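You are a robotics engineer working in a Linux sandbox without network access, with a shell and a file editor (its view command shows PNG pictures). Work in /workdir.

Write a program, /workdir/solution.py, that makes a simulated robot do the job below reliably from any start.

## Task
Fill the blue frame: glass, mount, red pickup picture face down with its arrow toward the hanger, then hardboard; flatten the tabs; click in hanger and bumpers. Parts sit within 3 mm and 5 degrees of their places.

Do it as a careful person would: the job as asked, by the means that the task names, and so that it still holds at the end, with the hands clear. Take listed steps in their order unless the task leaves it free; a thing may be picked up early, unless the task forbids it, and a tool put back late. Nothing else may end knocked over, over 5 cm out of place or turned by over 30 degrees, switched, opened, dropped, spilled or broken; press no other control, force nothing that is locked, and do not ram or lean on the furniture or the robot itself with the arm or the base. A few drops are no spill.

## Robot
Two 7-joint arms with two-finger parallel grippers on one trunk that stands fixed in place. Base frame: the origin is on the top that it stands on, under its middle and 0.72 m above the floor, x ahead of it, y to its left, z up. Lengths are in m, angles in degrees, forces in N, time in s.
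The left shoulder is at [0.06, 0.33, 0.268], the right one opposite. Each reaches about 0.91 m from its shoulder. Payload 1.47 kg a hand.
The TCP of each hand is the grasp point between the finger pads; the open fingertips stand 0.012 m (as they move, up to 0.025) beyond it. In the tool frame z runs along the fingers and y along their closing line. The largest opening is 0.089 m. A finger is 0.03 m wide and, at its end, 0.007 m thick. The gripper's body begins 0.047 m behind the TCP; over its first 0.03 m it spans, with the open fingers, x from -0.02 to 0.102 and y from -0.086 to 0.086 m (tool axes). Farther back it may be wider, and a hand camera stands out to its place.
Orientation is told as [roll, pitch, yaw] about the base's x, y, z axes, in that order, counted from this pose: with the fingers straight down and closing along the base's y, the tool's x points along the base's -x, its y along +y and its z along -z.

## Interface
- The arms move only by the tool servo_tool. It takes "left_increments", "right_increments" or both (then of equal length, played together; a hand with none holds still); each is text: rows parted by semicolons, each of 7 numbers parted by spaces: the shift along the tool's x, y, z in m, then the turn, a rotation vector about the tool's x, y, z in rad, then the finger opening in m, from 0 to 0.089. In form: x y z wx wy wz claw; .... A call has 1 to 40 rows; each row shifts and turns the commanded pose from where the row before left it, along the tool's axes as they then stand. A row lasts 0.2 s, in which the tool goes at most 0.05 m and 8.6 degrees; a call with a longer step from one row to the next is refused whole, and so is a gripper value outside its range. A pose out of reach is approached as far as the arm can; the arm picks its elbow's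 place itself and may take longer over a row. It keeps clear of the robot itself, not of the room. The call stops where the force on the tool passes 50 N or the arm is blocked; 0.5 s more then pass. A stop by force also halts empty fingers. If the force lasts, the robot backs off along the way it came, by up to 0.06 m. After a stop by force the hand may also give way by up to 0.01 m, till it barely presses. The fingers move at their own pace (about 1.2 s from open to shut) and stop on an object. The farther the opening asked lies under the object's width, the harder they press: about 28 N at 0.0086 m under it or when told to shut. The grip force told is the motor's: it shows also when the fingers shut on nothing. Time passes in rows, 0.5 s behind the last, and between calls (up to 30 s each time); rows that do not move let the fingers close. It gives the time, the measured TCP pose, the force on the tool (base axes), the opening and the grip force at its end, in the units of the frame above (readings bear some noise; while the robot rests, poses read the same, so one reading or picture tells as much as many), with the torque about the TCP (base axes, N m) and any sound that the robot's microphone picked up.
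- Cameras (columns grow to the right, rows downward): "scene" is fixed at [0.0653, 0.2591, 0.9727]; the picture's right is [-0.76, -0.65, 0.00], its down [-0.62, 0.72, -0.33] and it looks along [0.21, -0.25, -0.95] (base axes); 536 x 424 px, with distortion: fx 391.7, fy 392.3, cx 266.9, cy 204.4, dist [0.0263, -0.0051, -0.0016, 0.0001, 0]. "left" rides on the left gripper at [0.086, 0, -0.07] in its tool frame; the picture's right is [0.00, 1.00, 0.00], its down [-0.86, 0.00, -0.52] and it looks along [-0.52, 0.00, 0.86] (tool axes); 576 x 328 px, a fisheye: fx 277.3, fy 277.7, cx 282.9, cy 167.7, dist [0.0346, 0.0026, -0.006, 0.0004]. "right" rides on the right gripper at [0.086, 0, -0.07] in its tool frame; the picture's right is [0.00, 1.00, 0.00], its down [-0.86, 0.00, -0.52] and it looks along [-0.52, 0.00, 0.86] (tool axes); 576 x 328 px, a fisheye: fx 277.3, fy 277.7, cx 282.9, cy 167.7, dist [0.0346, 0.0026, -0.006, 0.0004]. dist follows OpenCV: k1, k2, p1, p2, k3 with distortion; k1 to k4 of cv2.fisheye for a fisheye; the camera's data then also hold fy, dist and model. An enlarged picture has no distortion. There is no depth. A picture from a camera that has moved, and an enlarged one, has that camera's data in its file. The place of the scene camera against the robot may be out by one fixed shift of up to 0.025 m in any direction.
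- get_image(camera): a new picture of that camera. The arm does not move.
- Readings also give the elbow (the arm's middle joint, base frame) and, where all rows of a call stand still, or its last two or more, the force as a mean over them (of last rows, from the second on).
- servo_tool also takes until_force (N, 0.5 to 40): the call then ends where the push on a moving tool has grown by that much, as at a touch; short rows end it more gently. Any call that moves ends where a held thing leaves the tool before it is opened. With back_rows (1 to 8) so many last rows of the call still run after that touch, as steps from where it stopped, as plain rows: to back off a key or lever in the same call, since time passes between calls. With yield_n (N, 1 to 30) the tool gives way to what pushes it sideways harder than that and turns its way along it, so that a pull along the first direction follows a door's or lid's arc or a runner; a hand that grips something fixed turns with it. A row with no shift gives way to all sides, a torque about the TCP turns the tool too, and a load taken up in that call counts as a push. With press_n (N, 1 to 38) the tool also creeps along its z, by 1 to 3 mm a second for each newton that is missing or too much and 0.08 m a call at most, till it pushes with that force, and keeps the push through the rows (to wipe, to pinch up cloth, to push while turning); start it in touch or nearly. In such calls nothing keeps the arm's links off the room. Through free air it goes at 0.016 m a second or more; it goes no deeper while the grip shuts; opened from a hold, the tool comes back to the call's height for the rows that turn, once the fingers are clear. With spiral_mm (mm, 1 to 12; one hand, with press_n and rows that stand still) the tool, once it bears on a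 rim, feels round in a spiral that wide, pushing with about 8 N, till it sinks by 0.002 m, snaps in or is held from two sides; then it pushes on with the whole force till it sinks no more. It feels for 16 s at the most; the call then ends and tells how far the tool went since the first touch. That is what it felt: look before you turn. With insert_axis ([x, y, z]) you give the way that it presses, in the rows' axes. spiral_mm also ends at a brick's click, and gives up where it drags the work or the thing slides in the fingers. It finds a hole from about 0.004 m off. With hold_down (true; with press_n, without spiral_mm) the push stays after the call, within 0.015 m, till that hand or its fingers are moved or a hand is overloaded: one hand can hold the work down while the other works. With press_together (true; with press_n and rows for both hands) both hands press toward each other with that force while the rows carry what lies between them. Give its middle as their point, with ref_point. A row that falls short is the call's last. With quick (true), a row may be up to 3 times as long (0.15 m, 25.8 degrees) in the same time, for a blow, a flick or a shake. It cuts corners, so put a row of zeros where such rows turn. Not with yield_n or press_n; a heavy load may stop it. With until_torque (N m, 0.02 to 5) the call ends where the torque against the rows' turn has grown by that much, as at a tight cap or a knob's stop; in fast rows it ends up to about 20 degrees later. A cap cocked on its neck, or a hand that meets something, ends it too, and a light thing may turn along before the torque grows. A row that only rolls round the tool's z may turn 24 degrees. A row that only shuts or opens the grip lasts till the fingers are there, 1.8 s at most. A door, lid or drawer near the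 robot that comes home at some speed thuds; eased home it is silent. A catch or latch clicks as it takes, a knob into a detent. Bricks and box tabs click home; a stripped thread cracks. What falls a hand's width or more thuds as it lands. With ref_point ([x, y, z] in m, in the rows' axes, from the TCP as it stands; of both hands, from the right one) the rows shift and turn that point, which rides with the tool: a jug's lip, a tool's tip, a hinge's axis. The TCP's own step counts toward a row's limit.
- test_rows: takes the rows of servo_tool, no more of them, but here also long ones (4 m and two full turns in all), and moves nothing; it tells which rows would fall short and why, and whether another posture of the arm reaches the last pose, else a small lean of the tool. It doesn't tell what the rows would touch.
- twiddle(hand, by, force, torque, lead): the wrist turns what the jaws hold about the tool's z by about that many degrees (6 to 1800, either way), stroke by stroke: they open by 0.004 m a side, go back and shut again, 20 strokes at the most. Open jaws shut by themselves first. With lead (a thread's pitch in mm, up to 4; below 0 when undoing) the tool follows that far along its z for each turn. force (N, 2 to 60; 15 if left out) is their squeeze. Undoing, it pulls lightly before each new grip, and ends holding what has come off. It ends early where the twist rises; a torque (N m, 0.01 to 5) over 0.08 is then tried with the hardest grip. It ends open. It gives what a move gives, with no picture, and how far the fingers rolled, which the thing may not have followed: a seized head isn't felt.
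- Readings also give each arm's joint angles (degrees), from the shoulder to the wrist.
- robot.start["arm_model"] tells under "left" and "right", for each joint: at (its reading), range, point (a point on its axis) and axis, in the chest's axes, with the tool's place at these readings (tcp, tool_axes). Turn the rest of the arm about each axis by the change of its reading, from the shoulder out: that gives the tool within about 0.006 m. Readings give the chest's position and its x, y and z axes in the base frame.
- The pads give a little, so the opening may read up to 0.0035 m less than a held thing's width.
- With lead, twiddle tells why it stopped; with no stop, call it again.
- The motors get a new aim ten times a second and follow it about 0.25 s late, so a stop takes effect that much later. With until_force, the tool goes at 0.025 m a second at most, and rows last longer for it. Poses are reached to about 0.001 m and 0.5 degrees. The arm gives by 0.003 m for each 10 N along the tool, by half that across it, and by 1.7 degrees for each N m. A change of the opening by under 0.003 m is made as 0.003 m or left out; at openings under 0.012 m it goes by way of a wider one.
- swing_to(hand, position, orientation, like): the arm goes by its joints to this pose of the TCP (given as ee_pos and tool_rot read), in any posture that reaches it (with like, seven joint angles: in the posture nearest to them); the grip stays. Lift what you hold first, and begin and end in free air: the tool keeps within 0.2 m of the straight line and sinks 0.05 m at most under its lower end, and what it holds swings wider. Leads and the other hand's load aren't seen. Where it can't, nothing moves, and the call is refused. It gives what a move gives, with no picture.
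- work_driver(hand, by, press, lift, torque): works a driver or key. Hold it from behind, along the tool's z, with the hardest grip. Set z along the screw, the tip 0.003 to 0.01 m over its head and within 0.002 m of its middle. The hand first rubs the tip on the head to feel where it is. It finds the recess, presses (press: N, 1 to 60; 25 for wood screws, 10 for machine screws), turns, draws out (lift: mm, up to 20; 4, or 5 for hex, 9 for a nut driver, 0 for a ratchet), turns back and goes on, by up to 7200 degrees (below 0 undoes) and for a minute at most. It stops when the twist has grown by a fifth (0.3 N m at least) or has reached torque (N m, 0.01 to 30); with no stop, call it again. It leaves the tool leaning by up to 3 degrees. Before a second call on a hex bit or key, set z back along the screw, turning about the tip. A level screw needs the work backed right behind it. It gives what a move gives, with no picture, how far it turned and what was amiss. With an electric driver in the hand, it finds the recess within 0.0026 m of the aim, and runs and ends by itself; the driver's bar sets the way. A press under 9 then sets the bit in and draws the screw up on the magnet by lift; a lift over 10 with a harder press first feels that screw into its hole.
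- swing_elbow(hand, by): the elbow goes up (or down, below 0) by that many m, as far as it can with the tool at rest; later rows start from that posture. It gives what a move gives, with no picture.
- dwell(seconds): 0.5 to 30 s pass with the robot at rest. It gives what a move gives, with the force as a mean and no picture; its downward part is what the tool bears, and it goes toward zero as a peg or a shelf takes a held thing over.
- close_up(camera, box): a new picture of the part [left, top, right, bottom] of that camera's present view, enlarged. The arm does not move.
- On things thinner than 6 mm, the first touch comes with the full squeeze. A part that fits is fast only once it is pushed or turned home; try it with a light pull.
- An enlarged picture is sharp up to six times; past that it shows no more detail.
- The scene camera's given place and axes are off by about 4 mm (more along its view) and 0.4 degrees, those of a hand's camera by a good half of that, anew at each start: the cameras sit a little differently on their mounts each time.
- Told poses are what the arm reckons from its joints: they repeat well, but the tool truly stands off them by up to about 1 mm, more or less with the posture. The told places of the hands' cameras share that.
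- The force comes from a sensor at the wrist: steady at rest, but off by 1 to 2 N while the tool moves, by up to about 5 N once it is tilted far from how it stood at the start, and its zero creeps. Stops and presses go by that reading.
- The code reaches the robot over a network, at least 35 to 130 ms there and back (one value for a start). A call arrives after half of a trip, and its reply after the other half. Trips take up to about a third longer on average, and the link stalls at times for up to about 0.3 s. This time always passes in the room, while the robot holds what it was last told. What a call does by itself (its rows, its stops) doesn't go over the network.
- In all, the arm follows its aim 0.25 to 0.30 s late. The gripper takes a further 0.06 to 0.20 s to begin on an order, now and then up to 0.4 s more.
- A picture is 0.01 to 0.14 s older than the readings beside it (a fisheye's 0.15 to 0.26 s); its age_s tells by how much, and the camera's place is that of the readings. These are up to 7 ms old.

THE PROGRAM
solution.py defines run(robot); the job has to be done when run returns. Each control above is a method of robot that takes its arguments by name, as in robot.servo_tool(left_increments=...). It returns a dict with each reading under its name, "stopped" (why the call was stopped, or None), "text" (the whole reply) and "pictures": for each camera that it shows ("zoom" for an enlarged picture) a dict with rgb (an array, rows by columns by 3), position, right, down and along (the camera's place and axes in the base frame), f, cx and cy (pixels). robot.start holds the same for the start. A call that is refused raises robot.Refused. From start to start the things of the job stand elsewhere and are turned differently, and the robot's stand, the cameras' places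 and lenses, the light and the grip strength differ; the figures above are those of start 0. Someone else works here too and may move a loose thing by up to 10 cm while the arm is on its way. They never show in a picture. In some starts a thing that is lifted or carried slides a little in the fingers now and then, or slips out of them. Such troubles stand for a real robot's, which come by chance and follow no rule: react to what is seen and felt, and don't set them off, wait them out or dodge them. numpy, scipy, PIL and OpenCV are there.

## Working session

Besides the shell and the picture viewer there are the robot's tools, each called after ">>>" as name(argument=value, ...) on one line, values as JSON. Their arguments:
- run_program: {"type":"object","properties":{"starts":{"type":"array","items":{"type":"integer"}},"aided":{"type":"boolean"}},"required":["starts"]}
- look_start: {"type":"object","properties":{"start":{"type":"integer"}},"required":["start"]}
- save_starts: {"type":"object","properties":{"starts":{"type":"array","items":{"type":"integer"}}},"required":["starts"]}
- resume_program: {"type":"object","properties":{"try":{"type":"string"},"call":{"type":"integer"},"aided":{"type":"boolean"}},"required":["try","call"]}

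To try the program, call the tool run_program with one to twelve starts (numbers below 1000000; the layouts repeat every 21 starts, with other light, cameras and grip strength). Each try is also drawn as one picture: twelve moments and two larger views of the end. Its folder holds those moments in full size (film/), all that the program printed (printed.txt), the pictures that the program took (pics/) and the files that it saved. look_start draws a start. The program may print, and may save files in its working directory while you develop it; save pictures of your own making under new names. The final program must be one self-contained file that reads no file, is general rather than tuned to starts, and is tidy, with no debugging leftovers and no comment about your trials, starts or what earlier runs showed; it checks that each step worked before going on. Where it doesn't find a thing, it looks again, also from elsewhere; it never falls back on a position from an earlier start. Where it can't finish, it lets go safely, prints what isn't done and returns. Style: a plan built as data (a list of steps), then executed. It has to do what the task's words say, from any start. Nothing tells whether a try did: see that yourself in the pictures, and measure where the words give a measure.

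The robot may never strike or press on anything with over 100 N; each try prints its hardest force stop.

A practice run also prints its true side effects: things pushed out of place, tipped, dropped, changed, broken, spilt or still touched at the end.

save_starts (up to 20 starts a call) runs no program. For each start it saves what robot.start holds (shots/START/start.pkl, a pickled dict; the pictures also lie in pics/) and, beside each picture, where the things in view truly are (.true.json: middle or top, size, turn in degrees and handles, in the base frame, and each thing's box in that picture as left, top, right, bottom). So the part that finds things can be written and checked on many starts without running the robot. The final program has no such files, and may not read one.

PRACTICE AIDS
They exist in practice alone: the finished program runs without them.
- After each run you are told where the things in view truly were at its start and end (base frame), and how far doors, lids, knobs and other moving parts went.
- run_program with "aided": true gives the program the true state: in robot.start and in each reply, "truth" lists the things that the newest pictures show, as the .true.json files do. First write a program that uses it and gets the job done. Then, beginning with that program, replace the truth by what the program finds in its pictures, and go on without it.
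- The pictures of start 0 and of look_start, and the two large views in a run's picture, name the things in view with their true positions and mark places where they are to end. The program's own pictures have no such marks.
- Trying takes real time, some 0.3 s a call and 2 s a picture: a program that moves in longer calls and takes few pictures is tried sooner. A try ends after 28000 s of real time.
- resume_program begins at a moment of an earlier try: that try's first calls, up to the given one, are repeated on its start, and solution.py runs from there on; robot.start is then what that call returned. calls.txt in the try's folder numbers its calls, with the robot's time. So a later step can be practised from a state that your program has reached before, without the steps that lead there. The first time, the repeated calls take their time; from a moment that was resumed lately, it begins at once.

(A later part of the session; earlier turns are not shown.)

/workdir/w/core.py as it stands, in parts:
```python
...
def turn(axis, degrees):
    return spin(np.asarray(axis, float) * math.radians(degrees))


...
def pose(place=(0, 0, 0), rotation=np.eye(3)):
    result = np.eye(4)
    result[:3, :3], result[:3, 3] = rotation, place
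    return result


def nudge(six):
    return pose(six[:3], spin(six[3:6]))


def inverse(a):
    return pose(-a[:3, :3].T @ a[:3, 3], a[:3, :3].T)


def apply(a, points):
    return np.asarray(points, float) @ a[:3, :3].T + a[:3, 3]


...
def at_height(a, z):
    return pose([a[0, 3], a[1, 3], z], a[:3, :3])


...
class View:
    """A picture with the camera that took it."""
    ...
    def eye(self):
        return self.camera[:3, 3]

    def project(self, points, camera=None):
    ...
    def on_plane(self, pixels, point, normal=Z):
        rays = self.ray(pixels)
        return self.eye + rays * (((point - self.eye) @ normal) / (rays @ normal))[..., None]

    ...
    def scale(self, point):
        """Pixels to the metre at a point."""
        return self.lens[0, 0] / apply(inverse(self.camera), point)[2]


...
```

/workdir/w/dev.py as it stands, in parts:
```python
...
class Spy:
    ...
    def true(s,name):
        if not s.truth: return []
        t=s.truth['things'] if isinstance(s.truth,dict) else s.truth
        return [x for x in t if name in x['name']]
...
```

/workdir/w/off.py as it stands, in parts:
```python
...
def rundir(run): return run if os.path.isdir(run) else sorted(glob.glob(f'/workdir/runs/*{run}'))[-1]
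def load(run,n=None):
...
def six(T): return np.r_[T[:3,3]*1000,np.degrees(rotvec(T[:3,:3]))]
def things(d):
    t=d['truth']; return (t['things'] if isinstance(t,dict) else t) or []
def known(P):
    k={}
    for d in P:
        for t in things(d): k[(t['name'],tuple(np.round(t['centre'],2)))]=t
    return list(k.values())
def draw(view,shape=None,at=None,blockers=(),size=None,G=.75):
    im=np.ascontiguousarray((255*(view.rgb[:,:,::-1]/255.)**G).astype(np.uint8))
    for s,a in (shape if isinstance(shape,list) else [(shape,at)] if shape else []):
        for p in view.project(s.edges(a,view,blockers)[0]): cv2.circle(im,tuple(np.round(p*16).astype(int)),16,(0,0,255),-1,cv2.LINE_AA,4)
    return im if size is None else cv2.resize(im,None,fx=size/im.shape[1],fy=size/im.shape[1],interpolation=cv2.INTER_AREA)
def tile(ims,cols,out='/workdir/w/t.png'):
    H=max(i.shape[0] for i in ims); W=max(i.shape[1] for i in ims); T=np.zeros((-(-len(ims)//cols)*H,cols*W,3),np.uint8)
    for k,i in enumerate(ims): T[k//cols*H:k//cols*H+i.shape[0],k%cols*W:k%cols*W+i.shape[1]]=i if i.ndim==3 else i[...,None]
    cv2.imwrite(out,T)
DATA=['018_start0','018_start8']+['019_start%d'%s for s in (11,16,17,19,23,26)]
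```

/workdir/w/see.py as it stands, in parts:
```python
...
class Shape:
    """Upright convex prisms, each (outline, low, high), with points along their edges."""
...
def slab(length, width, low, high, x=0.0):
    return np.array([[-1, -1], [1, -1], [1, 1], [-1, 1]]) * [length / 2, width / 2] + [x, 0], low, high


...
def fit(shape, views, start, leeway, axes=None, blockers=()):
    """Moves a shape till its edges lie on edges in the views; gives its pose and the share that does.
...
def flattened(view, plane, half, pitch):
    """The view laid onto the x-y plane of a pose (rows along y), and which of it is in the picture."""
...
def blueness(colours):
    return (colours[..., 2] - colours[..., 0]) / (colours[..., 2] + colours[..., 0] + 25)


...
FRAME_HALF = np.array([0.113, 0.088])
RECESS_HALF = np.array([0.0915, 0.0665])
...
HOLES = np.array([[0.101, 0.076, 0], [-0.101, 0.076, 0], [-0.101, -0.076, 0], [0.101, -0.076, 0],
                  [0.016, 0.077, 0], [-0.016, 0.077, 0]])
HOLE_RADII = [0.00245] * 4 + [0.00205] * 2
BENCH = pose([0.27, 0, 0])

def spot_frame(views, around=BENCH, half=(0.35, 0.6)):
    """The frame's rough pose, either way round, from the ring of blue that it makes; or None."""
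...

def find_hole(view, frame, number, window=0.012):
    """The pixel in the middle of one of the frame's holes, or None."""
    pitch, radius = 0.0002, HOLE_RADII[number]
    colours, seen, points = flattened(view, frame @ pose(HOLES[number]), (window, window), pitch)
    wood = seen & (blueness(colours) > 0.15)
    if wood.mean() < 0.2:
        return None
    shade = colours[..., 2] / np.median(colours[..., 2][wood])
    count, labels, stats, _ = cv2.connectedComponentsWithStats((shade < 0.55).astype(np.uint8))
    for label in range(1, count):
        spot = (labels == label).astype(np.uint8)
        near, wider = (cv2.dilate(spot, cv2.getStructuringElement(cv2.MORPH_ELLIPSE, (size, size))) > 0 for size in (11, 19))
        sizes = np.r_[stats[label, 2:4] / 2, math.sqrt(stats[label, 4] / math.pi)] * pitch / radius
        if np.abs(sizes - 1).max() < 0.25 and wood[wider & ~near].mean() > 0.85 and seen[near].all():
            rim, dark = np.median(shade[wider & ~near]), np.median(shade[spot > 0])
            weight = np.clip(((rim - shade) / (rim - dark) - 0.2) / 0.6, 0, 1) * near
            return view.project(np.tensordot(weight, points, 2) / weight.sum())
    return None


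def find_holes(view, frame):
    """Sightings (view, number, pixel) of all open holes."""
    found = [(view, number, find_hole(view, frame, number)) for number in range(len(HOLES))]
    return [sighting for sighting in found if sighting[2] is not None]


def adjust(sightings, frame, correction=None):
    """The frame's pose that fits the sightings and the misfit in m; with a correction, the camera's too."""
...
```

```bash
cd /workdir; python - <<'E'
import json
t=json.load(open('shots/0/pics/000_scene.true.json')) if False else None
E
ls shots/0 shots/0/pics; cat shots/0/pics/*scene*.true.json | head -c 3500; cat w/e6.py; cat w/e8.py; cat w/lg.sh; cat w/pk.py
```

```text
shots/0:
pics
start.pkl

shots/0/pics:
000_left.json
000_left.png
000_left.true.json
000_right.json
000_right.png
000_right.true.json
000_scene.json
000_scene.png
000_scene.true.json
{"time_s": 0.0, "things": [{"name": "blue frame", "centre": [0.3, 0.075, 0.011], "size": [0.226, 0.176, 0.018], "yaw": 179.0, "tilt": 0, "foot_top_z": [0.002, 0.02], "box": [190, 160, 304, 269]}, {"name": "glass pane", "centre": [0.332, 0.285, 0.069], "size": [0.18, 0.13, 0.002], "yaw": 90.0, "tilt": 90, "foot_top_z": [0.004, 0.134], "box": [167, 226, 206, 268]}, {"name": "window mount", "centre": [0.294, 0.285, 0.069], "size": [0.18, 0.13, 0.002], "yaw": 90.0, "tilt": 90, "foot_top_z": [0.004, 0.134], "box": [179, 237, 217, 287]}, {"name": "red pickup picture", "centre": [0.256, 0.285, 0.069], "size": [0.18, 0.13, 0.001], "yaw": 90.0, "tilt": 90, "foot_top_z": [0.004, 0.134], "box": [181, 249, 229, 314]}, {"name": "small hardboard back", "centre": [0.218, 0.285, 0.069], "size": [0.18, 0.13, 0.003], "yaw": 90.0, "tilt": 90, "foot_top_z": [0.004, 0.134], "box": [182, 260, 240, 330]}, {"name": "wall bumper", "centre": [0.144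, -0.129, 0.008], "size": [0.014, 0.014, 0.015], "yaw": -71.0, "tilt": 0, "foot_top_z": [0.0, 0.015], "box": [343, 189, 348, 195]}, {"name": "wall bumper", "centre": [0.31, -0.356, 0.008], "size": [0.014, 0.014, 0.015], "yaw": 170.0, "tilt": 0, "foot_top_z": [0.0, 0.015], "box": [344, 94, 350, 101]}, {"name": "wall bumper", "centre": [0.133, -0.286, 0.008], "size": [0.014, 0.014, 0.015], "yaw": 4.0, "tilt": 0, "foot_top_z": [0.0, 0.015], "box": [382, 149, 388, 155]}, {"name": "wall bumper", "centre": [0.369, -0.196, 0.008], "size": [0.014, 0.014, 0.015], "yaw": 125.0, "tilt": 0, "foot_top_z": [0.0, 0.015], "box": [292, 121, 297, 128]}, {"name": "brass hanger", "centre": [0.391, -0.16, 0.006], "size": [0.044, 0.012, 0.015], "yaw": -6.0, "tilt": 90, "foot_top_z": [0.0, 0.012], "box": [274, 122, 287, 135]}, {"name": "near left steel tab", "centre": [0.352, 0.142, 0.026], "handles": [[0.352, 0.143, 0.032]], "moves": "turns", "axis": [-1.0, 0.02, 0.0], "pivot": [0.352, 0.14, 0.019], "now": 100.0, "shut_open": [0.0, 100.0]}, {"name": "near right steel tab", "centre": [0.252, 0.144, 0.026], "handles": [[0.252, 0.145, 0.032]], "moves": "turns", "axis": [-1.0, 0.02, 0.0], "pivot": [0.252, 0.143, 0.019], "now": 100.0, "shut_open": [0.0, 100.0]}, {"name": "far right steel tab", "centre": [0.248, 0.009, 0.026], "handles": [[0.248, 0.007, 0.032]], "moves": "turns", "axis": [1.0, -0.02, 0.0], "pivot": [0.248, 0.01, 0.019], "now": 100.0, "shut_open": [0.0, 100.0]}, {"name": "right steel tab", "centre": [0.207, 0.077, 0.026], "handles": [[0.206, 0.077, 0.032]], "moves": "turns", "axis": [-0.02, -1.0, 0.0], "pivot": [0.208, 0.077, 0.019], "now": 100.0, "shut_open": [0.0, 100.0]}]}def tip(w): return 0.012+0.055*(math.sqrt(1-(w/0.11-0.148)**2)-0.75)
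def run(robot):
    robot=Spy(robot); c=Cell(robot); a=c.left; b=c.right
    F=pose([0.295,0.01,0.02],turn(Z,-90)); U,V=F[:3,0],F[:3,1]
    T=placed(downward(-270+0,-15),apply(CAMERA_MOUNT,[0,0,0.3]),[0.31,0.01,0.04]); T=placed(downward(90,-35),apply(CAMERA_MOUNT,[0,0,0.33]),[0.31,0.01,0.04])
    T=shifted(T,-Y*0.03)
    b.swing(T,b.chain.postures(T)[0])
    T0=pose([0.39,0.2,0.1],downward(90)); a.swing(shifted(T0,Z*0.12),a.chain.postures(shifted(T0,Z*0.12))[0])
    for w in (0.0,0.05):
        a.grip(w); a.move(pose([0.41,0.18,0.035],downward(90)))
        a.move(shifted(a.aim,-Z*0.03),until_force=3,step=0.002); a.play([a.aim]*3); a.move(shifted(a.aim,Z*0.02))
    a.move(at_height(a.aim,0.2))
    floor=-0.009
    for name,x,t in (('glass',0.332,0.002),('mount',0.294,0.0015),('picture',0.256,0.001),('hardboard',0.218,0.003)):
        G=pose([x,0.27,0.139],downward(90))
        a.opening=0.022
        H=at_height(G,0.19); a.move(at_height(a.aim,0.2)); a.swing(H,a.chain.postures(H)[0]); a.move(G,step=0.02); a.grip(0.0)
        a.move(H,step=0.015); robot.say(name)
        a.move(shifted(H,-Y*0.2))
        lam=30; R=turn(np.cross(Z,V),lam)@downward(90)
        low=np.array([-0.015,0,0.135])
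        O=apply(F,[0,-0.0665+0.002+t/2,floor])
        a.move(placed(R,low,O+Z*0.035+V*0.005),placed(R,low,O+Z*0.013))
        a.settle(placed(R,low,O+Z*0.013),low,0.0006,2)
        a.zoom([233,0,333,100])
        a.move(placed(R,low,O-Z*0.004),until_force=2,step=0.002)
        log('   lower edge',apply(inverse(F),apply(a.tool,low))*1000); a.zoom([233,0,333,100])
        w=0.04; a.grip(w); robot.say(name); b.wide(); robot.say(name)
        side=np.sign(R[:,1]@V); L=0.13
        path=[]
        th1=math.degrees(math.asin((0.012-floor)/L))
        for th in np.linspace(50,th1,14):
            e=0.006+0.008*(th-th1)/(50-th1)
            E=O+L*(math.cos(math.radians(th))*V+math.sin(math.radians(th))*Z)
            path.append(placed(R,[-0.015,side*w/2,tip(w)-e],E))
        a.move(*path[:9]); b.zoom([180,60,400,280]); robot.say(name)
        a.move(*path[9:]); b.zoom([180,60,400,280]); robot.say(name)
        a.move(shifted(a.aim,V*0.012),step=0.002); b.zoom([180,60,400,280]); robot.say(name,'frame')
        log(a.cell.readings['text'][-300:])
        a.move(shifted(a.aim,Z*0.1)); a.zoom([130,0,436,300]); robot.say(name,'frame')
        floor+=t
def run(robot):
    robot=Spy(robot); c=Cell(robot); a=c.left; b=c.right
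    F=pose([0.295,0.01,0.02],turn(Z,-90)); U,V=F[:3,0],F[:3,1]
    tipp=[0,0,0.025]
    a.grip(0.0); a.move(pose([0.33,0.2,0.2],downward(90))); b.grip(0.0)
    R=turn(X,20)@downward(-90); P=apply(F,[0.06,0,-0.002])
    T=placed(R,tipp,P+Z*0.1); b.swing(T,b.chain.postures(T)[0])
    b.move(placed(R,tipp,P+Z*0.012)); b.move(placed(R,tipp,P-Z*0.004),until_force=3,step=0.002)
    b.play([b.aim]*8,press_n=25,hold_down=True); log(c.readings['text'].split('chest')[-1][-300:])
    for nm,loc,out,z,tilt in (('near right',[-0.05,0.0665,0],V,0.007,0),('far right',[-0.05,-0.0665,0],-V,0.007,20)):
        P=apply(F,loc); R=turn(np.cross(Z,out),tilt)@turn(X,-10)@downward(90)
        a.move(placed(R,tipp,P+out*0.018+Z*0.04),placed(R,tipp,P+out*0.018+Z*z))
        a.move(shifted(a.aim,-out*0.005))
        for k in range(10):
            a.move(shifted(a.aim,-out*0.002),step=0.001); a.wide(); robot.say(nm,'frame')
        for k in range(6):
            a.move(shifted(a.aim,-Z*0.002)); robot.say(nm)
        a.move(shifted(a.aim,Z*0.05)); a.zoom([130,0,436,300]); robot.say(nm,'frame'); log(c.readings['right_contact_force'])
#!/bin/bash
R=$(ls -d /workdir/runs/*$1 | tail -1)
sed 's/ q \[[^]]*\]//; s/the force on the tool changed by as much as was asked; the commanded pose is now the measured one/TOUCH/; s/stopped in row/row/; s/ (left hand)//; s/ (right hand)//' $R/log.txt | grep -v -E "close_up|get_image" | cut -c1-${W:-220}
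# pk.py run cols scale n1 n2 ... -> w/t.png
import sys,pickle,numpy as np,cv2,os,glob
run=sys.argv[1]
if not os.path.isdir(run): run=sorted(glob.glob(f'/workdir/runs/*{run}'))[-1]
cols=int(sys.argv[2]); S=float(sys.argv[3]); ims=[]
ns=sys.argv[4:]
if not ns: ns=[os.path.basename(f)[1:-4] for f in sorted(glob.glob(run+'/p[0-9]*.pkl'))]
for n in ns:
    im=pickle.load(open(f'{run}/p{int(n):03d}.pkl','rb'))['pic']['rgb'][:,:,::-1]
    im=(255*(im/255.)**float(os.environ.get('G',0.75))).astype(np.uint8)
    im=cv2.resize(im,None,fx=S,fy=S,interpolation=cv2.INTER_AREA)
    cv2.putText(im,str(n),(4,14),0,0.5,(0,255,255),1); ims.append(im)
H=max(i.shape[0] for i in ims); W=max(i.shape[1] for i in ims)
rows=-(-len(ims)//cols); T=np.zeros((rows*H,cols*W,3),np.uint8)
for k,i in enumerate(ims): T[k//cols*H:k//cols*H+i.shape[0],k%cols*W:k%cols*W+i.shape[1]]=i
cv2.imwrite('/workdir/w/t.png',T)
```

```bash
cd /workdir; cat w/e10.py; cat w/e11.py
```

```text
def tip(w): return 0.0115+0.055*(math.sqrt(1-(w/0.11-0.148)**2)-0.75)
def run(robot):
    robot=Spy(robot); c=Cell(robot); a=c.left; b=c.right
    F=pose([0.295,0.01,0.02],turn(Z,-90))
    T=pose([0.40,0.30,0.30],downward(180)); a.swing(T,a.chain.postures(T)[0])
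    R=downward(180); tp=[0,0,tip(0.014)]
    def txt(): log('    TEXT',c.readings['text'][:0], ' | '.join(l for l in c.readings['text'].split('\n') if not l.startswith(('left','right','chest','t:')))[:600])
    for k,(P,hole,off) in enumerate((([0.389,-0.174],[0.101,0.076],[0,0]),([0.194,-0.208],[0.101,-0.076],[0.002,0.0]),([0.187,-0.254],[-0.101,0.076],[0.002,0.002]))):
        b.opening=0.026
        T=placed(R,tp,[*P,0.06]); 
        if k==0: b.swing(shifted(T,Z*0.05),b.chain.postures(shifted(T,Z*0.05))[0])
        b.move(T); b.zoom([233,90,333,190]); b.move(placed(R,tp,[*P,0.0085]),step=0.01); b.zoom([243,160,323,240]); b.grip(0.0); b.zoom([243,160,323,240]); robot.say('bumper')
        b.move(T); H=apply(F,[*hole,0])+np.r_[off,0]
        b.move(placed(R,tp,H+Z*0.04),placed(R,tp,H+Z*0.012)); b.zoom([243,160,323,240])
        b.move(shifted(b.aim,-Z*0.012),until_force=3,step=0.002); txt(); b.zoom([243,160,323,240])
        if k==0:
            for i in range(14):
                b.move(shifted(b.aim,-Z*0.0012)); txt()
        else:
            b.play([b.aim]*2,press_n=30,spiral_mm=4); txt()
        b.zoom([243,160,323,240]); robot.say('bumper','frame')
        b.aim=b.tool; b.move(shifted(b.aim,Z*0.002)); b.grip(0.026); b.move(shifted(b.aim,Z*0.03)); b.zoom([233,110,333,210]); robot.say('bumper')
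        b.grip(0.0); b.move(shifted(b.aim,-Z*0.035),until_force=3,step=0.002); b.play([b.aim]*5,press_n=38); txt(); robot.say('bumper')
        b.move(shifted(b.aim,Z*0.05))
def tip(w): return 0.0115+0.055*(math.sqrt(1-(w/0.11-0.148)**2)-0.75)
def run(robot):
    robot=Spy(robot); c=Cell(robot); a=c.left; b=c.right
    def go(arm,T): arm.swing(T,arm.chain.postures(T)[0])
    def test(arm,*path):
        P=[arm.aim]
        for t in path: P+=between(P[-1],t,0.004,3)
        r=robot.test_rows(**{arm.side+'_increments':arm.rows(P[1:41])}); log('TEST',len(P)-1,{k:v for k,v in r.items() if k not in('truth','pictures','text')})
    go(a,pose([0.40,0.30,0.30],downward(180)))
    # hanger at (0.178,-0.151), yaw 9, pegs toward +y
    Hc=np.array([0.178,-0.1515,0.006]); R=downward(-81); w=0.044; tp=np.array([0,0,tip(w)])
    b.opening=0.056
    go(b,placed(R,tp,Hc+Z*0.08)); b.move(b.aim); b.zoom([213,60,353,200])
    b.move(placed(R,tp,Hc+Z*0.03)); b.zoom([213,90,353,230])
    b.move(placed(R,tp,Hc-Z*0.003),step=0.004,until_force=3); b.zoom([213,130,353,270]); b.grip(0.03); b.zoom([213,130,353,270]); robot.say('hanger')
    b.move(shifted(b.aim,Z*0.12))
    M=np.array([0.33,0.0,0.12]); loc=tp-Z*0.003
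    G=downward(90,45)   # leaning toward +y? 
    G=downward(90,-45)
    go(b,placed(G,loc,M)); b.zoom([213,130,353,270]); robot.say('hanger')
    log('G axes',G.T)
    # taker: z along giver's +x, closing along giver's z
    for sgn in (1,-1):
        K=np.array([sgn*G[:,1], sgn*G[:,2], G[:,0]]).T
        log(np.linalg.det(K),a.chain.postures(placed(K,[0,0,0.085],M)))
    K=np.array([G[:,1], G[:,2], G[:,0]]).T
    if K[0,0]<0: K=K@turn(Z,180)
    a.opening=0.026; a.move(a.aim)
    go(a,placed(K,[0,0,0.085],M)); a.zoom([213,60,353,200]); a.wide(); b.wide()
    test(a,placed(K,[0,0,0.02],M))
    a.move(placed(K,[0,0,0.045],M),step=0.01); a.zoom([213,110,353,250])
    a.move(placed(K,[0,0,0.0265],M),step=0.004,until_force=3); a.zoom([213,130,353,270]); b.zoom([213,130,353,270]); robot.say('hanger')
    a.grip(0.0); log(c.readings['right_contact_force']); b.grip(0.056); robot.say('hanger'); a.zoom([213,130,353,270])
    b.move(b.aim@pose([0,0,-0.08])); a.zoom([213,130,353,270]); robot.say('hanger')
    go(b,pose([0.35,-0.55,0.3],downward(180)))
    F=pose([0.295,0.01,0.02],turn(Z,-90)); H=apply(F,[0,0.077,0])
    R=downward(90); tp=[0,0,0.025]
    go(a,placed(R,tp,H+Z*0.05)); a.zoom([213,90,353,230]); a.move(placed(R,tp,H+Z*0.016)); a.zoom([213,130,353,270])
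    a.move(shifted(a.aim,-Z*0.02),until_force=3,step=0.002); a.zoom([213,130,353,270]); robot.say('hanger')
    a.play([a.aim]*2,press_n=35,spiral_mm=3); a.zoom([213,130,353,270]); robot.say('hanger','frame')
    a.grip(0.026); a.move(shifted(a.aim,Z*0.06)); a.zoom([213,90,353,230]); robot.say('hanger','frame')
    # near the right base
    for P,yaw,pitch in (([0.133,-0.286],210,0),([0.133,-0.286],30,0),([0.133,-0.286],30,10),([0.127,-0.254],16,0)):
        R=downward(yaw,pitch); T=placed(R,tp,[P[0]+0.12*math.cos(.55),P[1]+0.12*math.sin(.55),0.06])
        try:
            a.move(at_height(a.aim,0.15)); go(a,T); test(a,placed(R,tp,[*P,0.01]))
        except Exception as e: log('X',repr(e))
```

View /workdir/start0/pics/000_scene.png

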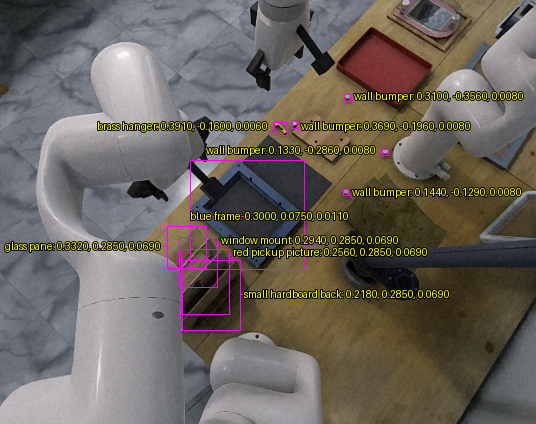

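```bash
cd /workdir; cat > w/a2.py <<'E'
exec(open('/workdir/w/off.py').read())
for run,side in (('018_start0','left'),('019_start26','left')):
    P=load(run)
    fr=[t for t in known(P) if t['name']=='blue frame'][0]; T=pose(np.array(fr['centre'])+Z*0.009,turn(Z,fr['yaw']+180))
    S=[]; ims=[]
    for d in P:
        if d['tag']=='cal' and d['camera']==side:
            v=View(d['pic']); s=find_holes(v,T); S+=s
            print(d['n'],six(d['tool']),six(inverse(d['tool'])@v.told),d['pic'].get('age_s'),[(n,np.round(apply(inverse(T),v.on_plane(p,T[:3,3]))[:2]*1000-HOLES[n][:2]*1000,1).tolist()) for _,n,p in s],[t['centre'] for t in things(d) if t['name']=='blue frame'])
            ims.append(draw(v,size=400))
    F,C,rms=adjust(S,T,np.eye(4)); print(six(inverse(T)@F),six(C),rms)
    if run.endswith('t0'): tile(ims,3)
E
python w/a2.py
```

```text
5 [ 299.6   115.5   224.1   116.8  -116.49   20.68] [ 84.91  -1.17 -70.82 -24.35 -23.97  87.68] 0.209 [(0, [3.8, 0.8]), (1, [0.6, 2.1]), (2, [-0.4, -0.3]), (3, [2.9, -1.7]), (4, [2.4, 1.3]), (5, [1.9, 1.5])] [[0.3, 0.075, 0.011]]
7 [259.3   75.   224.3  177.24   0.13  30.93] [ 85.13  -1.08 -70.54 -24.36 -24.34  87.55] 0.228 [(0, [-10.1, -10.0]), (1, [-1.7, 3.3]), (2, [-2.6, 1.1]), (3, [0.5, -0.3]), (4, [0.1, 2.6]), (5, [-0.4, 2.8])] [[0.3, 0.075, 0.011]]
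9 [ 300.5    34.7   224.6  -116.35 -116.56  -20.41] [ 85.16  -1.   -70.42 -24.48 -24.36  87.59] 0.222 [(0, [1.0, -1.0]), (1, [-2.1, 0.5]), (2, [-3.3, -1.9]), (3, [-0.0, -3.4]), (4, [-0.3, -0.4]), (5, [-0.8, -0.1])] [[0.3, 0.075, 0.011]]
11 [ 367.1    75.1   216.8  -179.22   -0.14   15.68] [ 85.14  -0.76 -70.56 -24.41 -24.26  87.52] 0.218 [(0, [1.5, 1.6]), (1, [-1.6, 3.0]), (2, [-2.4, 0.5]), (3, [0.5, -1.0]), (4, [0.1, 2.2]), (5, [-0.5, 2.5])] [[0.3, 0.075, 0.011]]
13 [ 310.7    45.2   225.5  -147.4   103.21    0.13] [ 85.24  -1.5  -70.85 -24.31 -24.27  87.42] 0.215 [(0, [3.7, 1.8]), (1, [0.5, 2.6]), (2, [-0.4, 0.4]), (3, [2.8, -0.7]), (4, [2.3, 2.2]), (5, [1.8, 2.3])] [[0.3, 0.075, 0.011]]
[-0.02 -0.37 -1.42 -1.4   0.35 -4.74] [ 8.49  5.46  5.14  1.32 -1.95  4.02] 0.0021433582974092094
5 [ 264.7    65.5   223.8   116.41 -116.58   20.52] [ 85.39  -1.12 -71.08 -24.37 -24.3   87.61] 0.222 [(0, [4.1, -0.7]), (1, [2.3, 1.3]), (2, [0.6, -0.3]), (3, [2.9, -2.2]), (4, [3.4, 0.1]), (5, [3.1, 0.4])] [[0.265, 0.025, 0.011]]
7 [225.    24.8  223.9  177.19  -0.34  30.92] [ 85.13  -1.37 -70.86 -24.36 -24.37  87.66] 0.218 [(0, [1.2, 0.3]), (1, [-0.2, 2.5]), (2, [-2.0, 1.5]), (3, [-0.4, -0.9]), (4, [0.6, 1.3]), (5, [0.3, 1.7])] [[0.265, 0.025, 0.011]]
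9 [ 265.1   -15.3   224.4  -116.19 -116.73  -20.69] [ 84.89  -1.16 -70.95 -24.42 -24.39  87.72] 0.235 [(0, [0.6, -2.1]), (1, [-0.8, 0.0]), (2, [-2.4, -0.8]), (3, [-1.1, -3.2]), (4, [-0.0, -1.2]), (5, [-0.2, -0.8])] [[0.265, 0.025, 0.011]]
11 [ 332.     24.9   217.1  -179.25   -0.14   15.37] [ 85.69  -1.35 -70.31 -24.39 -24.4   87.56] 0.239 [(0, [2.2, 1.3]), (1, [1.2, 2.8]), (2, [-0.3, 1.9]), (3, [0.8, 0.0]), (4, [1.6, 2.0]), (5, [1.5, 2.2])] [[0.265, 0.025, 0.011]]
13 [ 275.4    -5.4   225.4  -147.02  103.71   -0.09] [ 85.04  -1.37 -70.7  -24.4  -24.36  87.45] 0.223 [(0, [3.9, 0.3]), (1, [2.4, 1.9]), (2, [0.9, 0.9]), (3, [2.8, -0.6]), (4, [3.2, 1.0]), (5, [3.0, 1.2])] [[0.265, 0.025, 0.011]]
[ 0.71 -0.7  -1.32 -0.22 -0.04 -1.47] [ 3.87 -1.7   3.37 -0.06 -0.49  0.82] 0.000308619724962624
```

View /workdir/w/t.png

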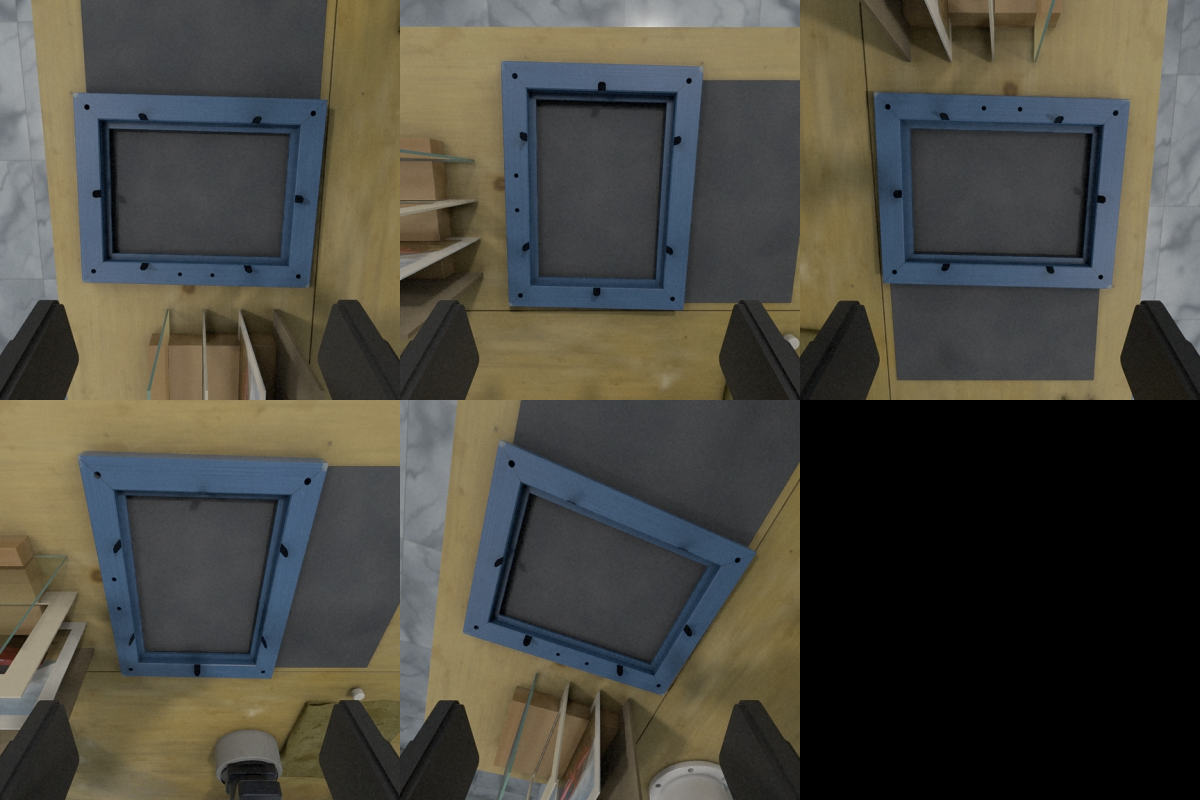

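```bash
cd /workdir; python - <<'E'
exec(open('/workdir/w/off.py').read())
P=load('018_start0')
print([(d['n'],d['tag'],d['camera'],d['pic']['rgb'].shape[:2],round(d['pic']['f'])) for d in P])
tile([draw(View(d['pic']),size=420) for d in P if d['tag']=='survey' and not d['pic'].get('model')],4)
E
```

```text
[(3, 'scene', 'scene', (424, 536), 392), (5, 'cal', 'left', (576, 576), 448), (7, 'cal', 'left', (576, 576), 450), (9, 'cal', 'left', (576, 576), 452), (11, 'cal', 'left', (576, 576), 450), (13, 'cal', 'left', (576, 576), 450), (15, 'survey', 'left', (328, 576), 277), (16, 'survey', 'left', (576, 576), 428), (18, 'survey', 'left', (328, 576), 277), (19, 'survey', 'left', (576, 576), 428), (21, 'survey', 'left', (328, 576), 277), (22, 'survey', 'left', (576, 576), 428), (24, 'survey', 'left', (328, 576), 277), (25, 'survey', 'left', (576, 576), 428), (28, 'cal', 'right', (576, 576), 450), (30, 'cal', 'right', (576, 576), 452), (32, 'cal', 'right', (576, 576), 448), (34, 'cal', 'right', (576, 576), 450), (36, 'cal', 'right', (576, 576), 450), (38, 'survey', 'right', (328, 576), 277), (39, 'survey', 'right', (576, 576), 428), (41, 'survey', 'right', (328, 576), 277), (42, 'survey', 'right', (576, 576), 428), (44, 'survey', 'right', (328, 576), 277), (45, 'survey', 'right', (576, 576), 428), (47, 'survey', 'right', (328, 576), 277), (48, 'survey', 'right', (576, 576), 428), (51, 'brass hanger', 'right', (576, 576), 1307), (53, 'brass hanger', 'right', (576, 576), 1319), (55, 'brass hanger', 'right', (576, 576), 1321), (57, 'wall bumper', 'right', (576, 576), 1319), (59, 'wall bumper', 'right', (576, 576), 1308), (61, 'wall bumper', 'right', (576, 576), 1308), (63, 'wall bumper', 'right', (576, 576), 1319)]
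```

View /workdir/w/t.png

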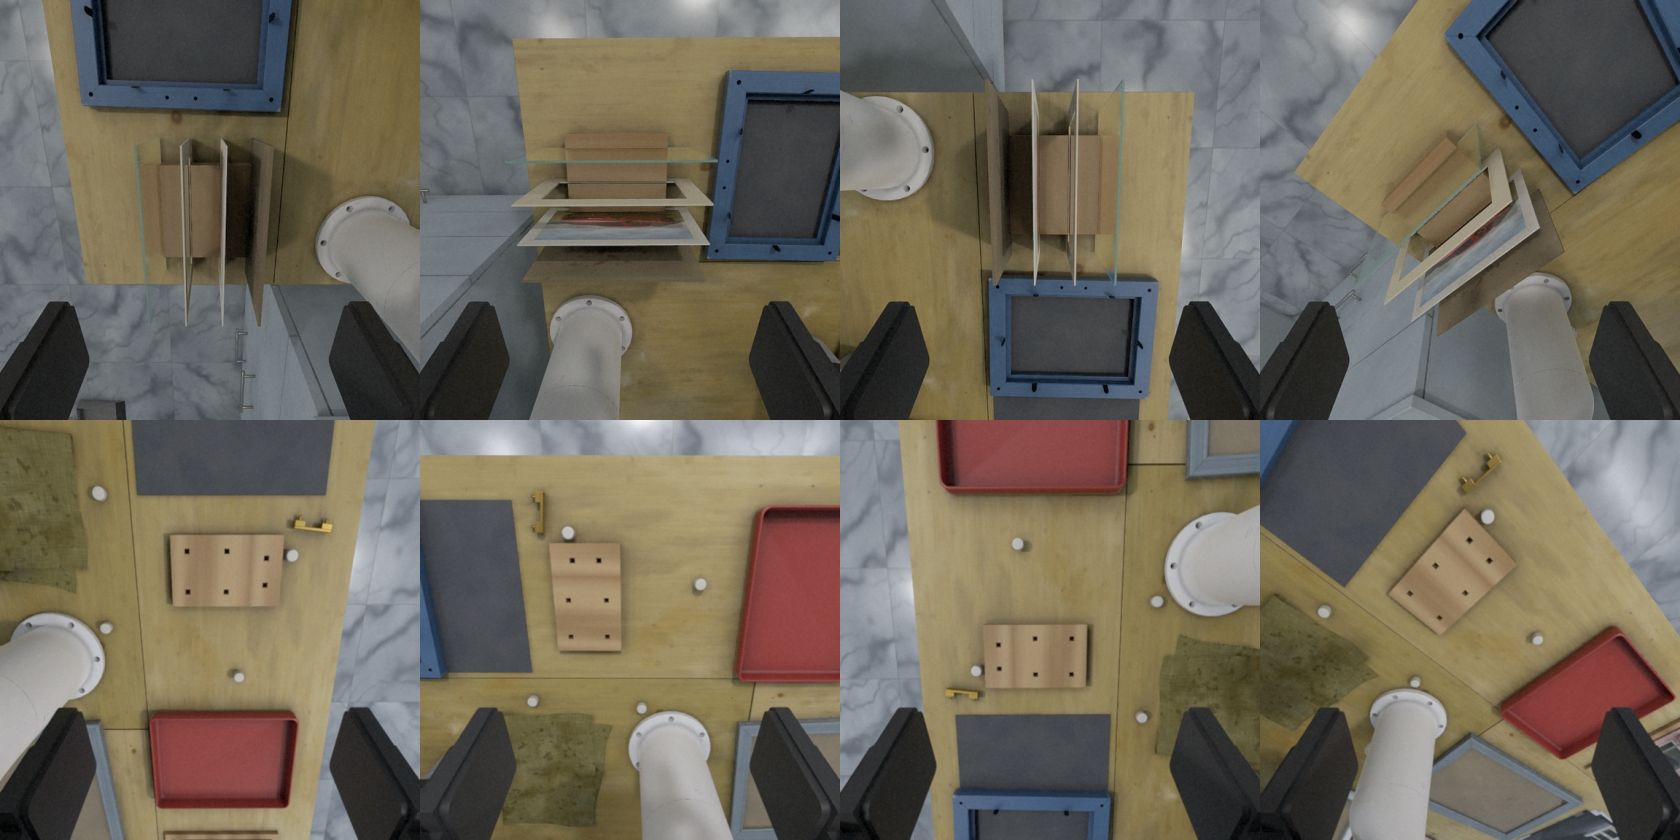

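```bash
cd /workdir; python - <<'E'
exec(open('/workdir/w/off.py').read())
ims=[]
for run in DATA:
    P=load(run); row=[draw(View(d['pic']),size=180) for d in P if d['tag'] in('brass hanger','wall bumper')]
    ims+=row+[np.zeros((180,180,3),np.uint8)]*(9-len(row))
tile(ims,9)
E
```

```text
(no output)
```

View /workdir/w/t.png

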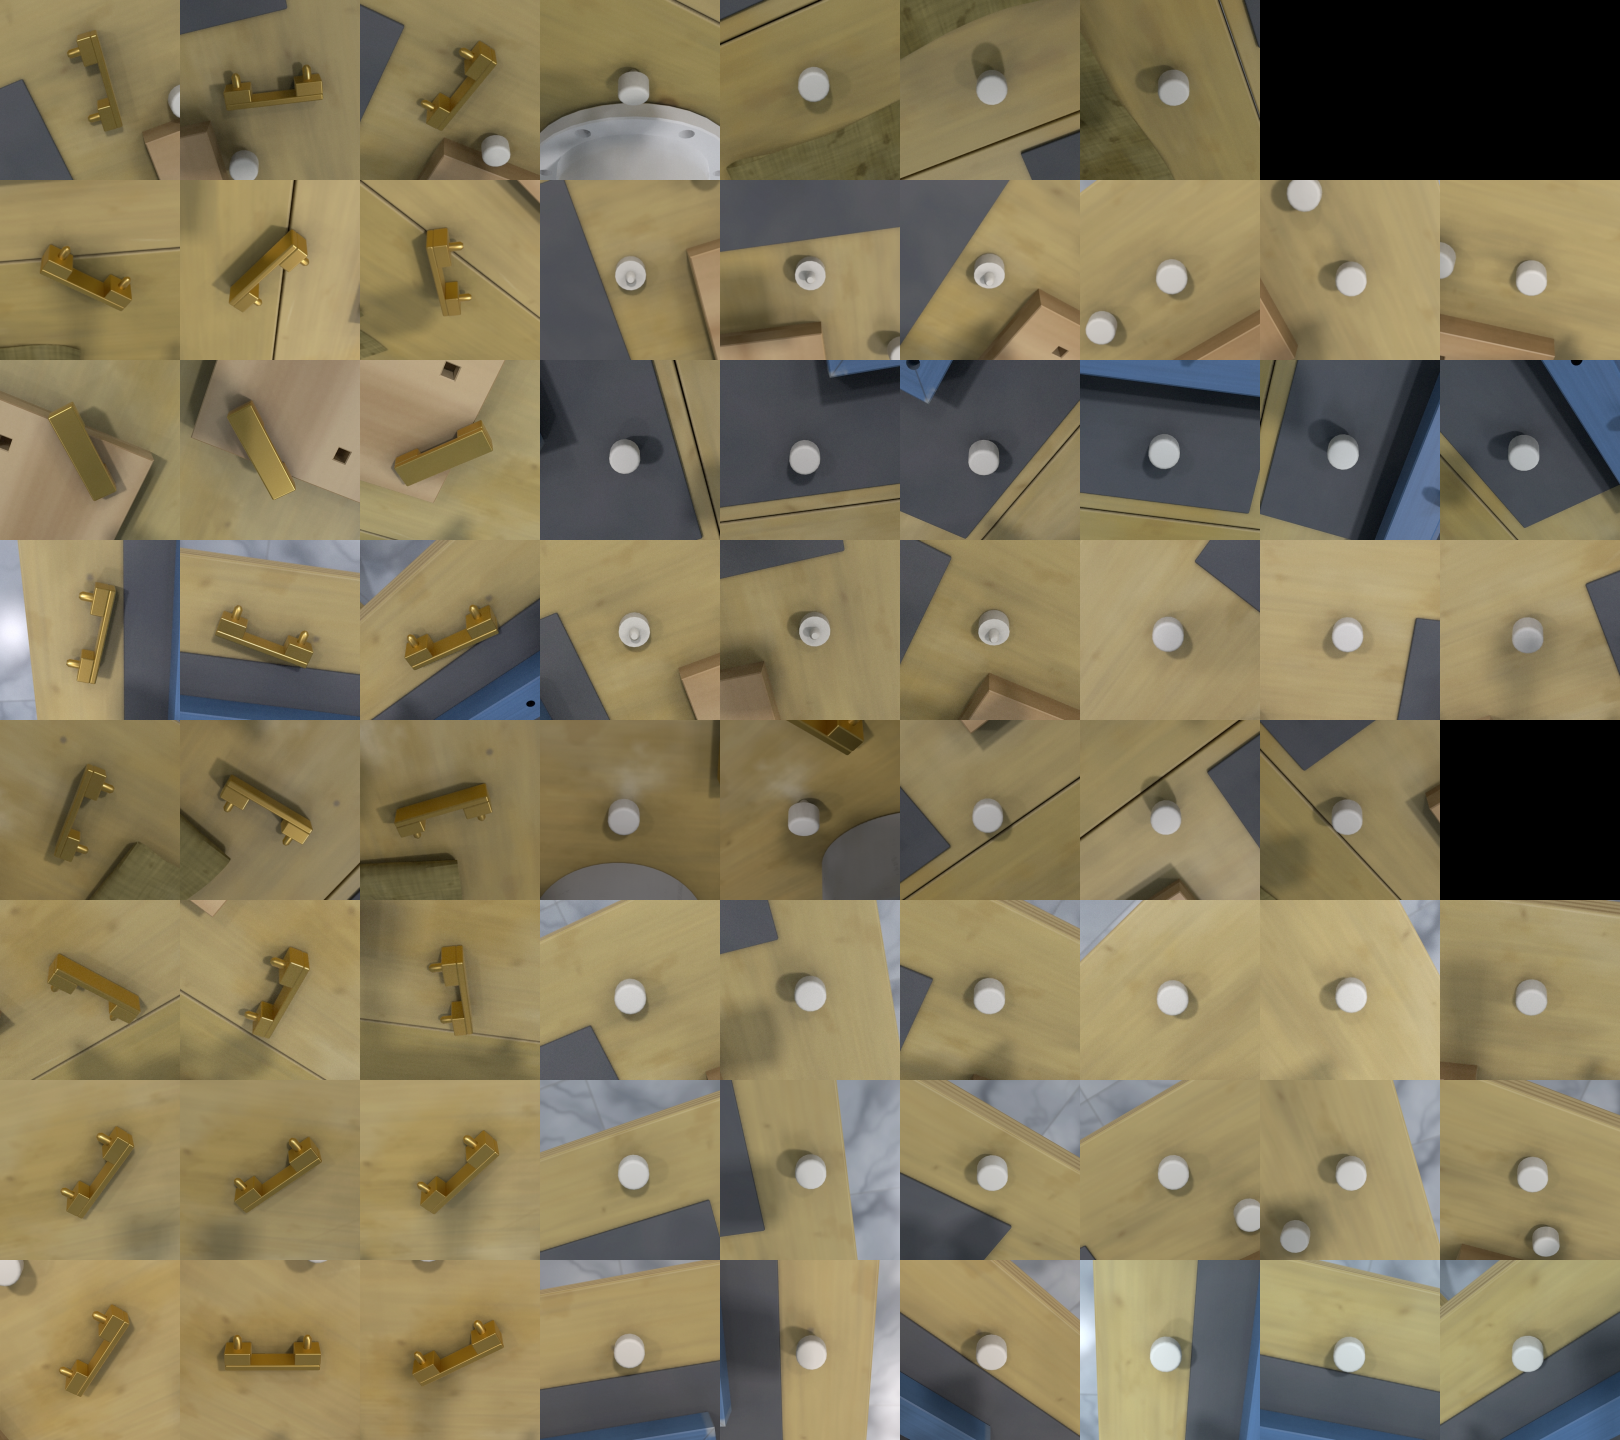

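```bash
cd /workdir; python - <<'E'
s=open('w/see.py').read()
a=s.index('def find_hole(view')
s=s[:a]+'''def find_hole(view, frame, number):
    """The pixel in the middle of one of the frame's holes, or None."""
    pitch, radius = 0.0002, HOLE_RADII[number]
    colours, seen, points = flattened(view, frame @ pose(HOLES[number]), (0.0075, 0.0075), pitch)
    wood = seen & (blueness(colours) > 0.15)
    if wood.mean() < 0.2:
        return None
    shade = colours[..., 2] / np.median(colours[..., 2][wood])
    count, labels, stats, _ = cv2.connectedComponentsWithStats((shade < 0.55).astype(np.uint8))
    for label in range(1, count):
        spot = (labels == label).astype(np.uint8)
        near, wider = (cv2.dilate(spot, cv2.getStructuringElement(cv2.MORPH_ELLIPSE, (size, size))) > 0 for size in (11, 19))
        sizes = np.r_[stats[label, 2:4] / 2, math.sqrt(stats[label, 4] / math.pi)] * pitch / radius
        if np.abs(sizes - 1).max() < 0.25 and wood[wider & ~near].mean() > 0.85 and seen[near].all():
            rim, dark = np.median(shade[wider & ~near]), np.median(shade[spot > 0])
            weight = np.clip(((rim - shade) / (rim - dark) - 0.2) / 0.6, 0, 1) * near
            return view.project(np.tensordot(weight, points, 2) / weight.sum())
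    return None


def find_holes(view, frame):
    """The pixels of the open holes by their numbers."""
    found = {number: find_hole(view, frame, number) for number in range(len(HOLES))}
    return {number: pixel for number, pixel in found.items() if pixel is not None}


def calibrate(sightings, frame):
    """From (view, holes) pairs: the frame's pose, the correction of the camera's mount and the misfit in m."""
    doubt = np.r_[[0.02, 0.02, 0.002, 0.01, 0.01, 0.2], [0.003] * 3, [0.005] * 3, np.tile([0.0004] * 3 + [0.0007] * 3, len(sightings))]

    def misfit(x):
        at, errors = frame @ nudge(x[:6]), []
        for (view, holes), sag in zip(sightings, x[12:].reshape(-1, 6)):
            pixels = view.project(apply(at, HOLES[list(holes)]), view.told @ nudge(x[6:12] + sag))
            errors.append((pixels - list(holes.values())) / view.scale(frame[:3, 3]))
        return np.vstack(errors).ravel()
    best = least_squares(lambda x: np.r_[misfit(x) / 0.0001, x / doubt], 0 * doubt, x_scale=doubt).x
    return frame @ nudge(best[:6]), nudge(best[6:12]), np.abs(best[12:] / doubt[12:]).max()
'''
s=s.replace("BENCH = pose","FRAME = Shape(0.006, slab(*2 * FRAME_HALF - 0.001, -0.017, -0.0003), slab(*2 * RECESS_HALF + 0.001, 0, 0))\nBENCH = pose")
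open('w/see.py','w').write(s)
E
cat > w/a1.py <<'E'
exec(open('/workdir/w/off.py').read())
cal={}
for run in DATA:
    P=load(run); st=pickle.load(open(rundir(run)+'/start.pkl','rb'))
    fr=[t for t in known(P) if t['name']=='blue frame'][0]; T=pose(np.array(fr['centre'])+Z*0.009,turn(Z,fr['yaw']+180))
    F=spot_frame([View(p) for p in st['pictures'].values()]); print(run,'start spot',six(inverse(T)@F))
    for side in ('left','right'):
        S=[]; cnt=[]; t0=time.time()
        for d in P:
            if d['tag']=='cal' and d['camera']==side:
                v=View(d['pic'])
                F,share=fit(FRAME,[v],F,(0.006,0.006,0.002,0,0,2)); F=at_height(F,0.02) if 0 else F
                opts=[(find_holes(v,f),f) for f in (F,F@pose(rotation=turn(Z,180)))]
                s,F=max(opts,key=lambda o:len(o[0])); S.append((v,s)); cnt.append((round(share,2),len(s)))
        F,C,rms=calibrate(S,F); cal[run,side]=C
        print('  ',side,[(float(a),b) for a,b in cnt],'frame',six(inverse(T)@F),'cam',six(C),'worst %.2f'%(rms),'%.1fs'%(time.time()-t0))
pickle.dump(cal,open('/workdir/w/cal.pkl','wb'))
E
python w/a1.py
```

```text
018_start0 start spot [  0.19 -11.     0.     0.     0.     3.  ]
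   left [(0.71, 6), (0.69, 6), (0.67, 6), (0.7, 6), (0.69, 6)] frame [ 0.4  -0.47  1.44 -0.05 -0.07 -0.52] cam [ 1.5  -1.1   3.   -0.02 -0.01  0.16] worst 1.03 0.4s
   right [(0.68, 6), (0.68, 6), (0.7, 6), (0.67, 5), (0.72, 6)] frame [ 0.52 -0.69 -0.12 -0.09 -0.04 -0.43] cam [-1.94  3.49  0.95 -0.21  0.08  0.12] worst 1.03 0.4s
018_start8 start spot [  -1.59    1.57    0.     -0.     -0.   -180.  ]
   left [(0.67, 6), (0.67, 6), (0.66, 6), (0.68, 6), (0.68, 6)] frame [ 0.48 -0.14 -0.36 -0.   -0.07 -0.49] cam [ 2.19 -1.42 -2.    0.07  0.11  0.21] worst 1.68 0.5s
   right [(0.66, 6), (0.66, 6), (0.67, 6), (0.7, 5), (0.64, 5)] frame [ 0.72  0.31  0.34  0.   -0.06 -0.55] cam [-0.95  0.24 -1.1   0.15  0.06  0.05] worst 0.73 0.5s
019_start11 start spot [-4.95  3.09  0.    0.    0.   -1.  ]
   left [(0.7, 6), (0.68, 6), (0.68, 6), (0.71, 6), (0.73, 6)] frame [-0.21 -0.34  0.71  0.54 -0.41 -0.37] cam [ 3.31 -0.96 -3.61 -0.01  0.13  0.3 ] worst 2.05 0.5s
   right [(0.68, 6), (0.68, 6), (0.69, 6), (0.71, 6), (0.66, 6)] frame [-0.08 -0.2   0.24  0.59 -0.38 -0.15] cam [ 2.24  1.44 -0.37 -0.1  -0.03  0.04] worst 1.10 0.5s
019_start16 start spot [   2.   -7.    0.   -0.   -0. -180.]
   left [(0.7, 6), (0.71, 6), (0.68, 6), (0.71, 6), (0.69, 6)] frame [ 0.42 -0.24  0.7  -0.01 -0.07 -0.18] cam [ 3.22  0.25 -0.05  0.19 -0.35  0.01] worst 1.58 0.5s
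   right [(0.69, 6), (0.7, 6), (0.7, 6), (0.72, 6), (0.65, 6)] frame [-0.03 -0.21  2.29  0.   -0.09 -0.06] cam [-2.29  2.07 -0.21  0.08 -0.06 -0.1 ] worst 0.87 0.4s
019_start17 start spot [  -2.    1.    0.   -0.   -0. -180.]
   left [(0.71, 6), (0.7, 6), (0.7, 6), (0.72, 6), (0.73, 6)] frame [ 0.07 -0.13  1.23 -0.07 -0.02 -0.15] cam [ 4.38 -1.16  1.24  0.07 -0.12  0.13] worst 1.13 0.4s
   right [(0.69, 6), (0.69, 6), (0.7, 6), (0.72, 6), (0.68, 6)] frame [-0.06 -0.62 -0.17 -0.12  0.01 -0.13] cam [ 1.01  0.22 -2.72  0.1   0.12  0.01] worst 1.27 0.4s
019_start19 start spot [ -2.42  -7.88   0.     0.     0.   177.  ]
   left [(0.71, 6), (0.7, 6), (0.7, 6), (0.68, 5), (0.7, 6)] frame [-0.22 -0.32  1.44 -0.1  -0.01 -0.37] cam [ 0.23 -1.35  4.48 -0.15 -0.01 -0.12] worst 1.35 0.4s
   right [(0.67, 6), (0.7, 6), (0.69, 6), (0.67, 4), (0.73, 3)] frame [ 1.06 -0.61  1.2  -0.02 -0.03 -0.14] cam [-1.4   1.4   0.7   0.3  -0.04  0.1 ] worst 1.23 0.3s
019_start23 start spot [   9.12   -1.36    0.     -0.     -0.   -179.  ]
   left [(0.66, 4), (0.66, 6), (0.66, 6), (0.67, 4), (0.68, 2)] frame [ -71.11   -1.92 -104.23  -81.66   13.99  -91.57] cam [ 202.83 -188.62  355.85  -90.29  -39.1    55.97] worst 1181.36 0.7sTraceback (most recent call last):
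  File "/workdir/w/a1.py", line 15, in <module>
    F,C,rms=calibrate(S,F); cal[run,side]=C
            ~~~~~~~~~^^^^^
  File "see", line 182, in calibrate
    return func(*args, **kwargs)
    vector_fun = VectorFunction(
        fun_wrapped,
    ...<6 lines>...
        workers=workers
    )
    self._update_fun()
    ~~~~~~~~~~~~~~~~^^
    self.f = self.fun_wrapped(xp_copy(self.x))
             ~~~~~~~~~~~~~~~~^^^^^^^^^^^^^^^^^
    return np.atleast_1d(self.fun(x))
                         ~~~~~~~~^^^
    return self.f(x, *self.args, **self.kwargs)
           ~~~~~~^^^^^^^^^^^^^^^^^^^^^^^^^^^^^^
  File "see", line 182, in <lambda>
  File "see", line 180, in misfit
ValueError: operands could not be broadcast together with shapes (0,2) (0,) 
```

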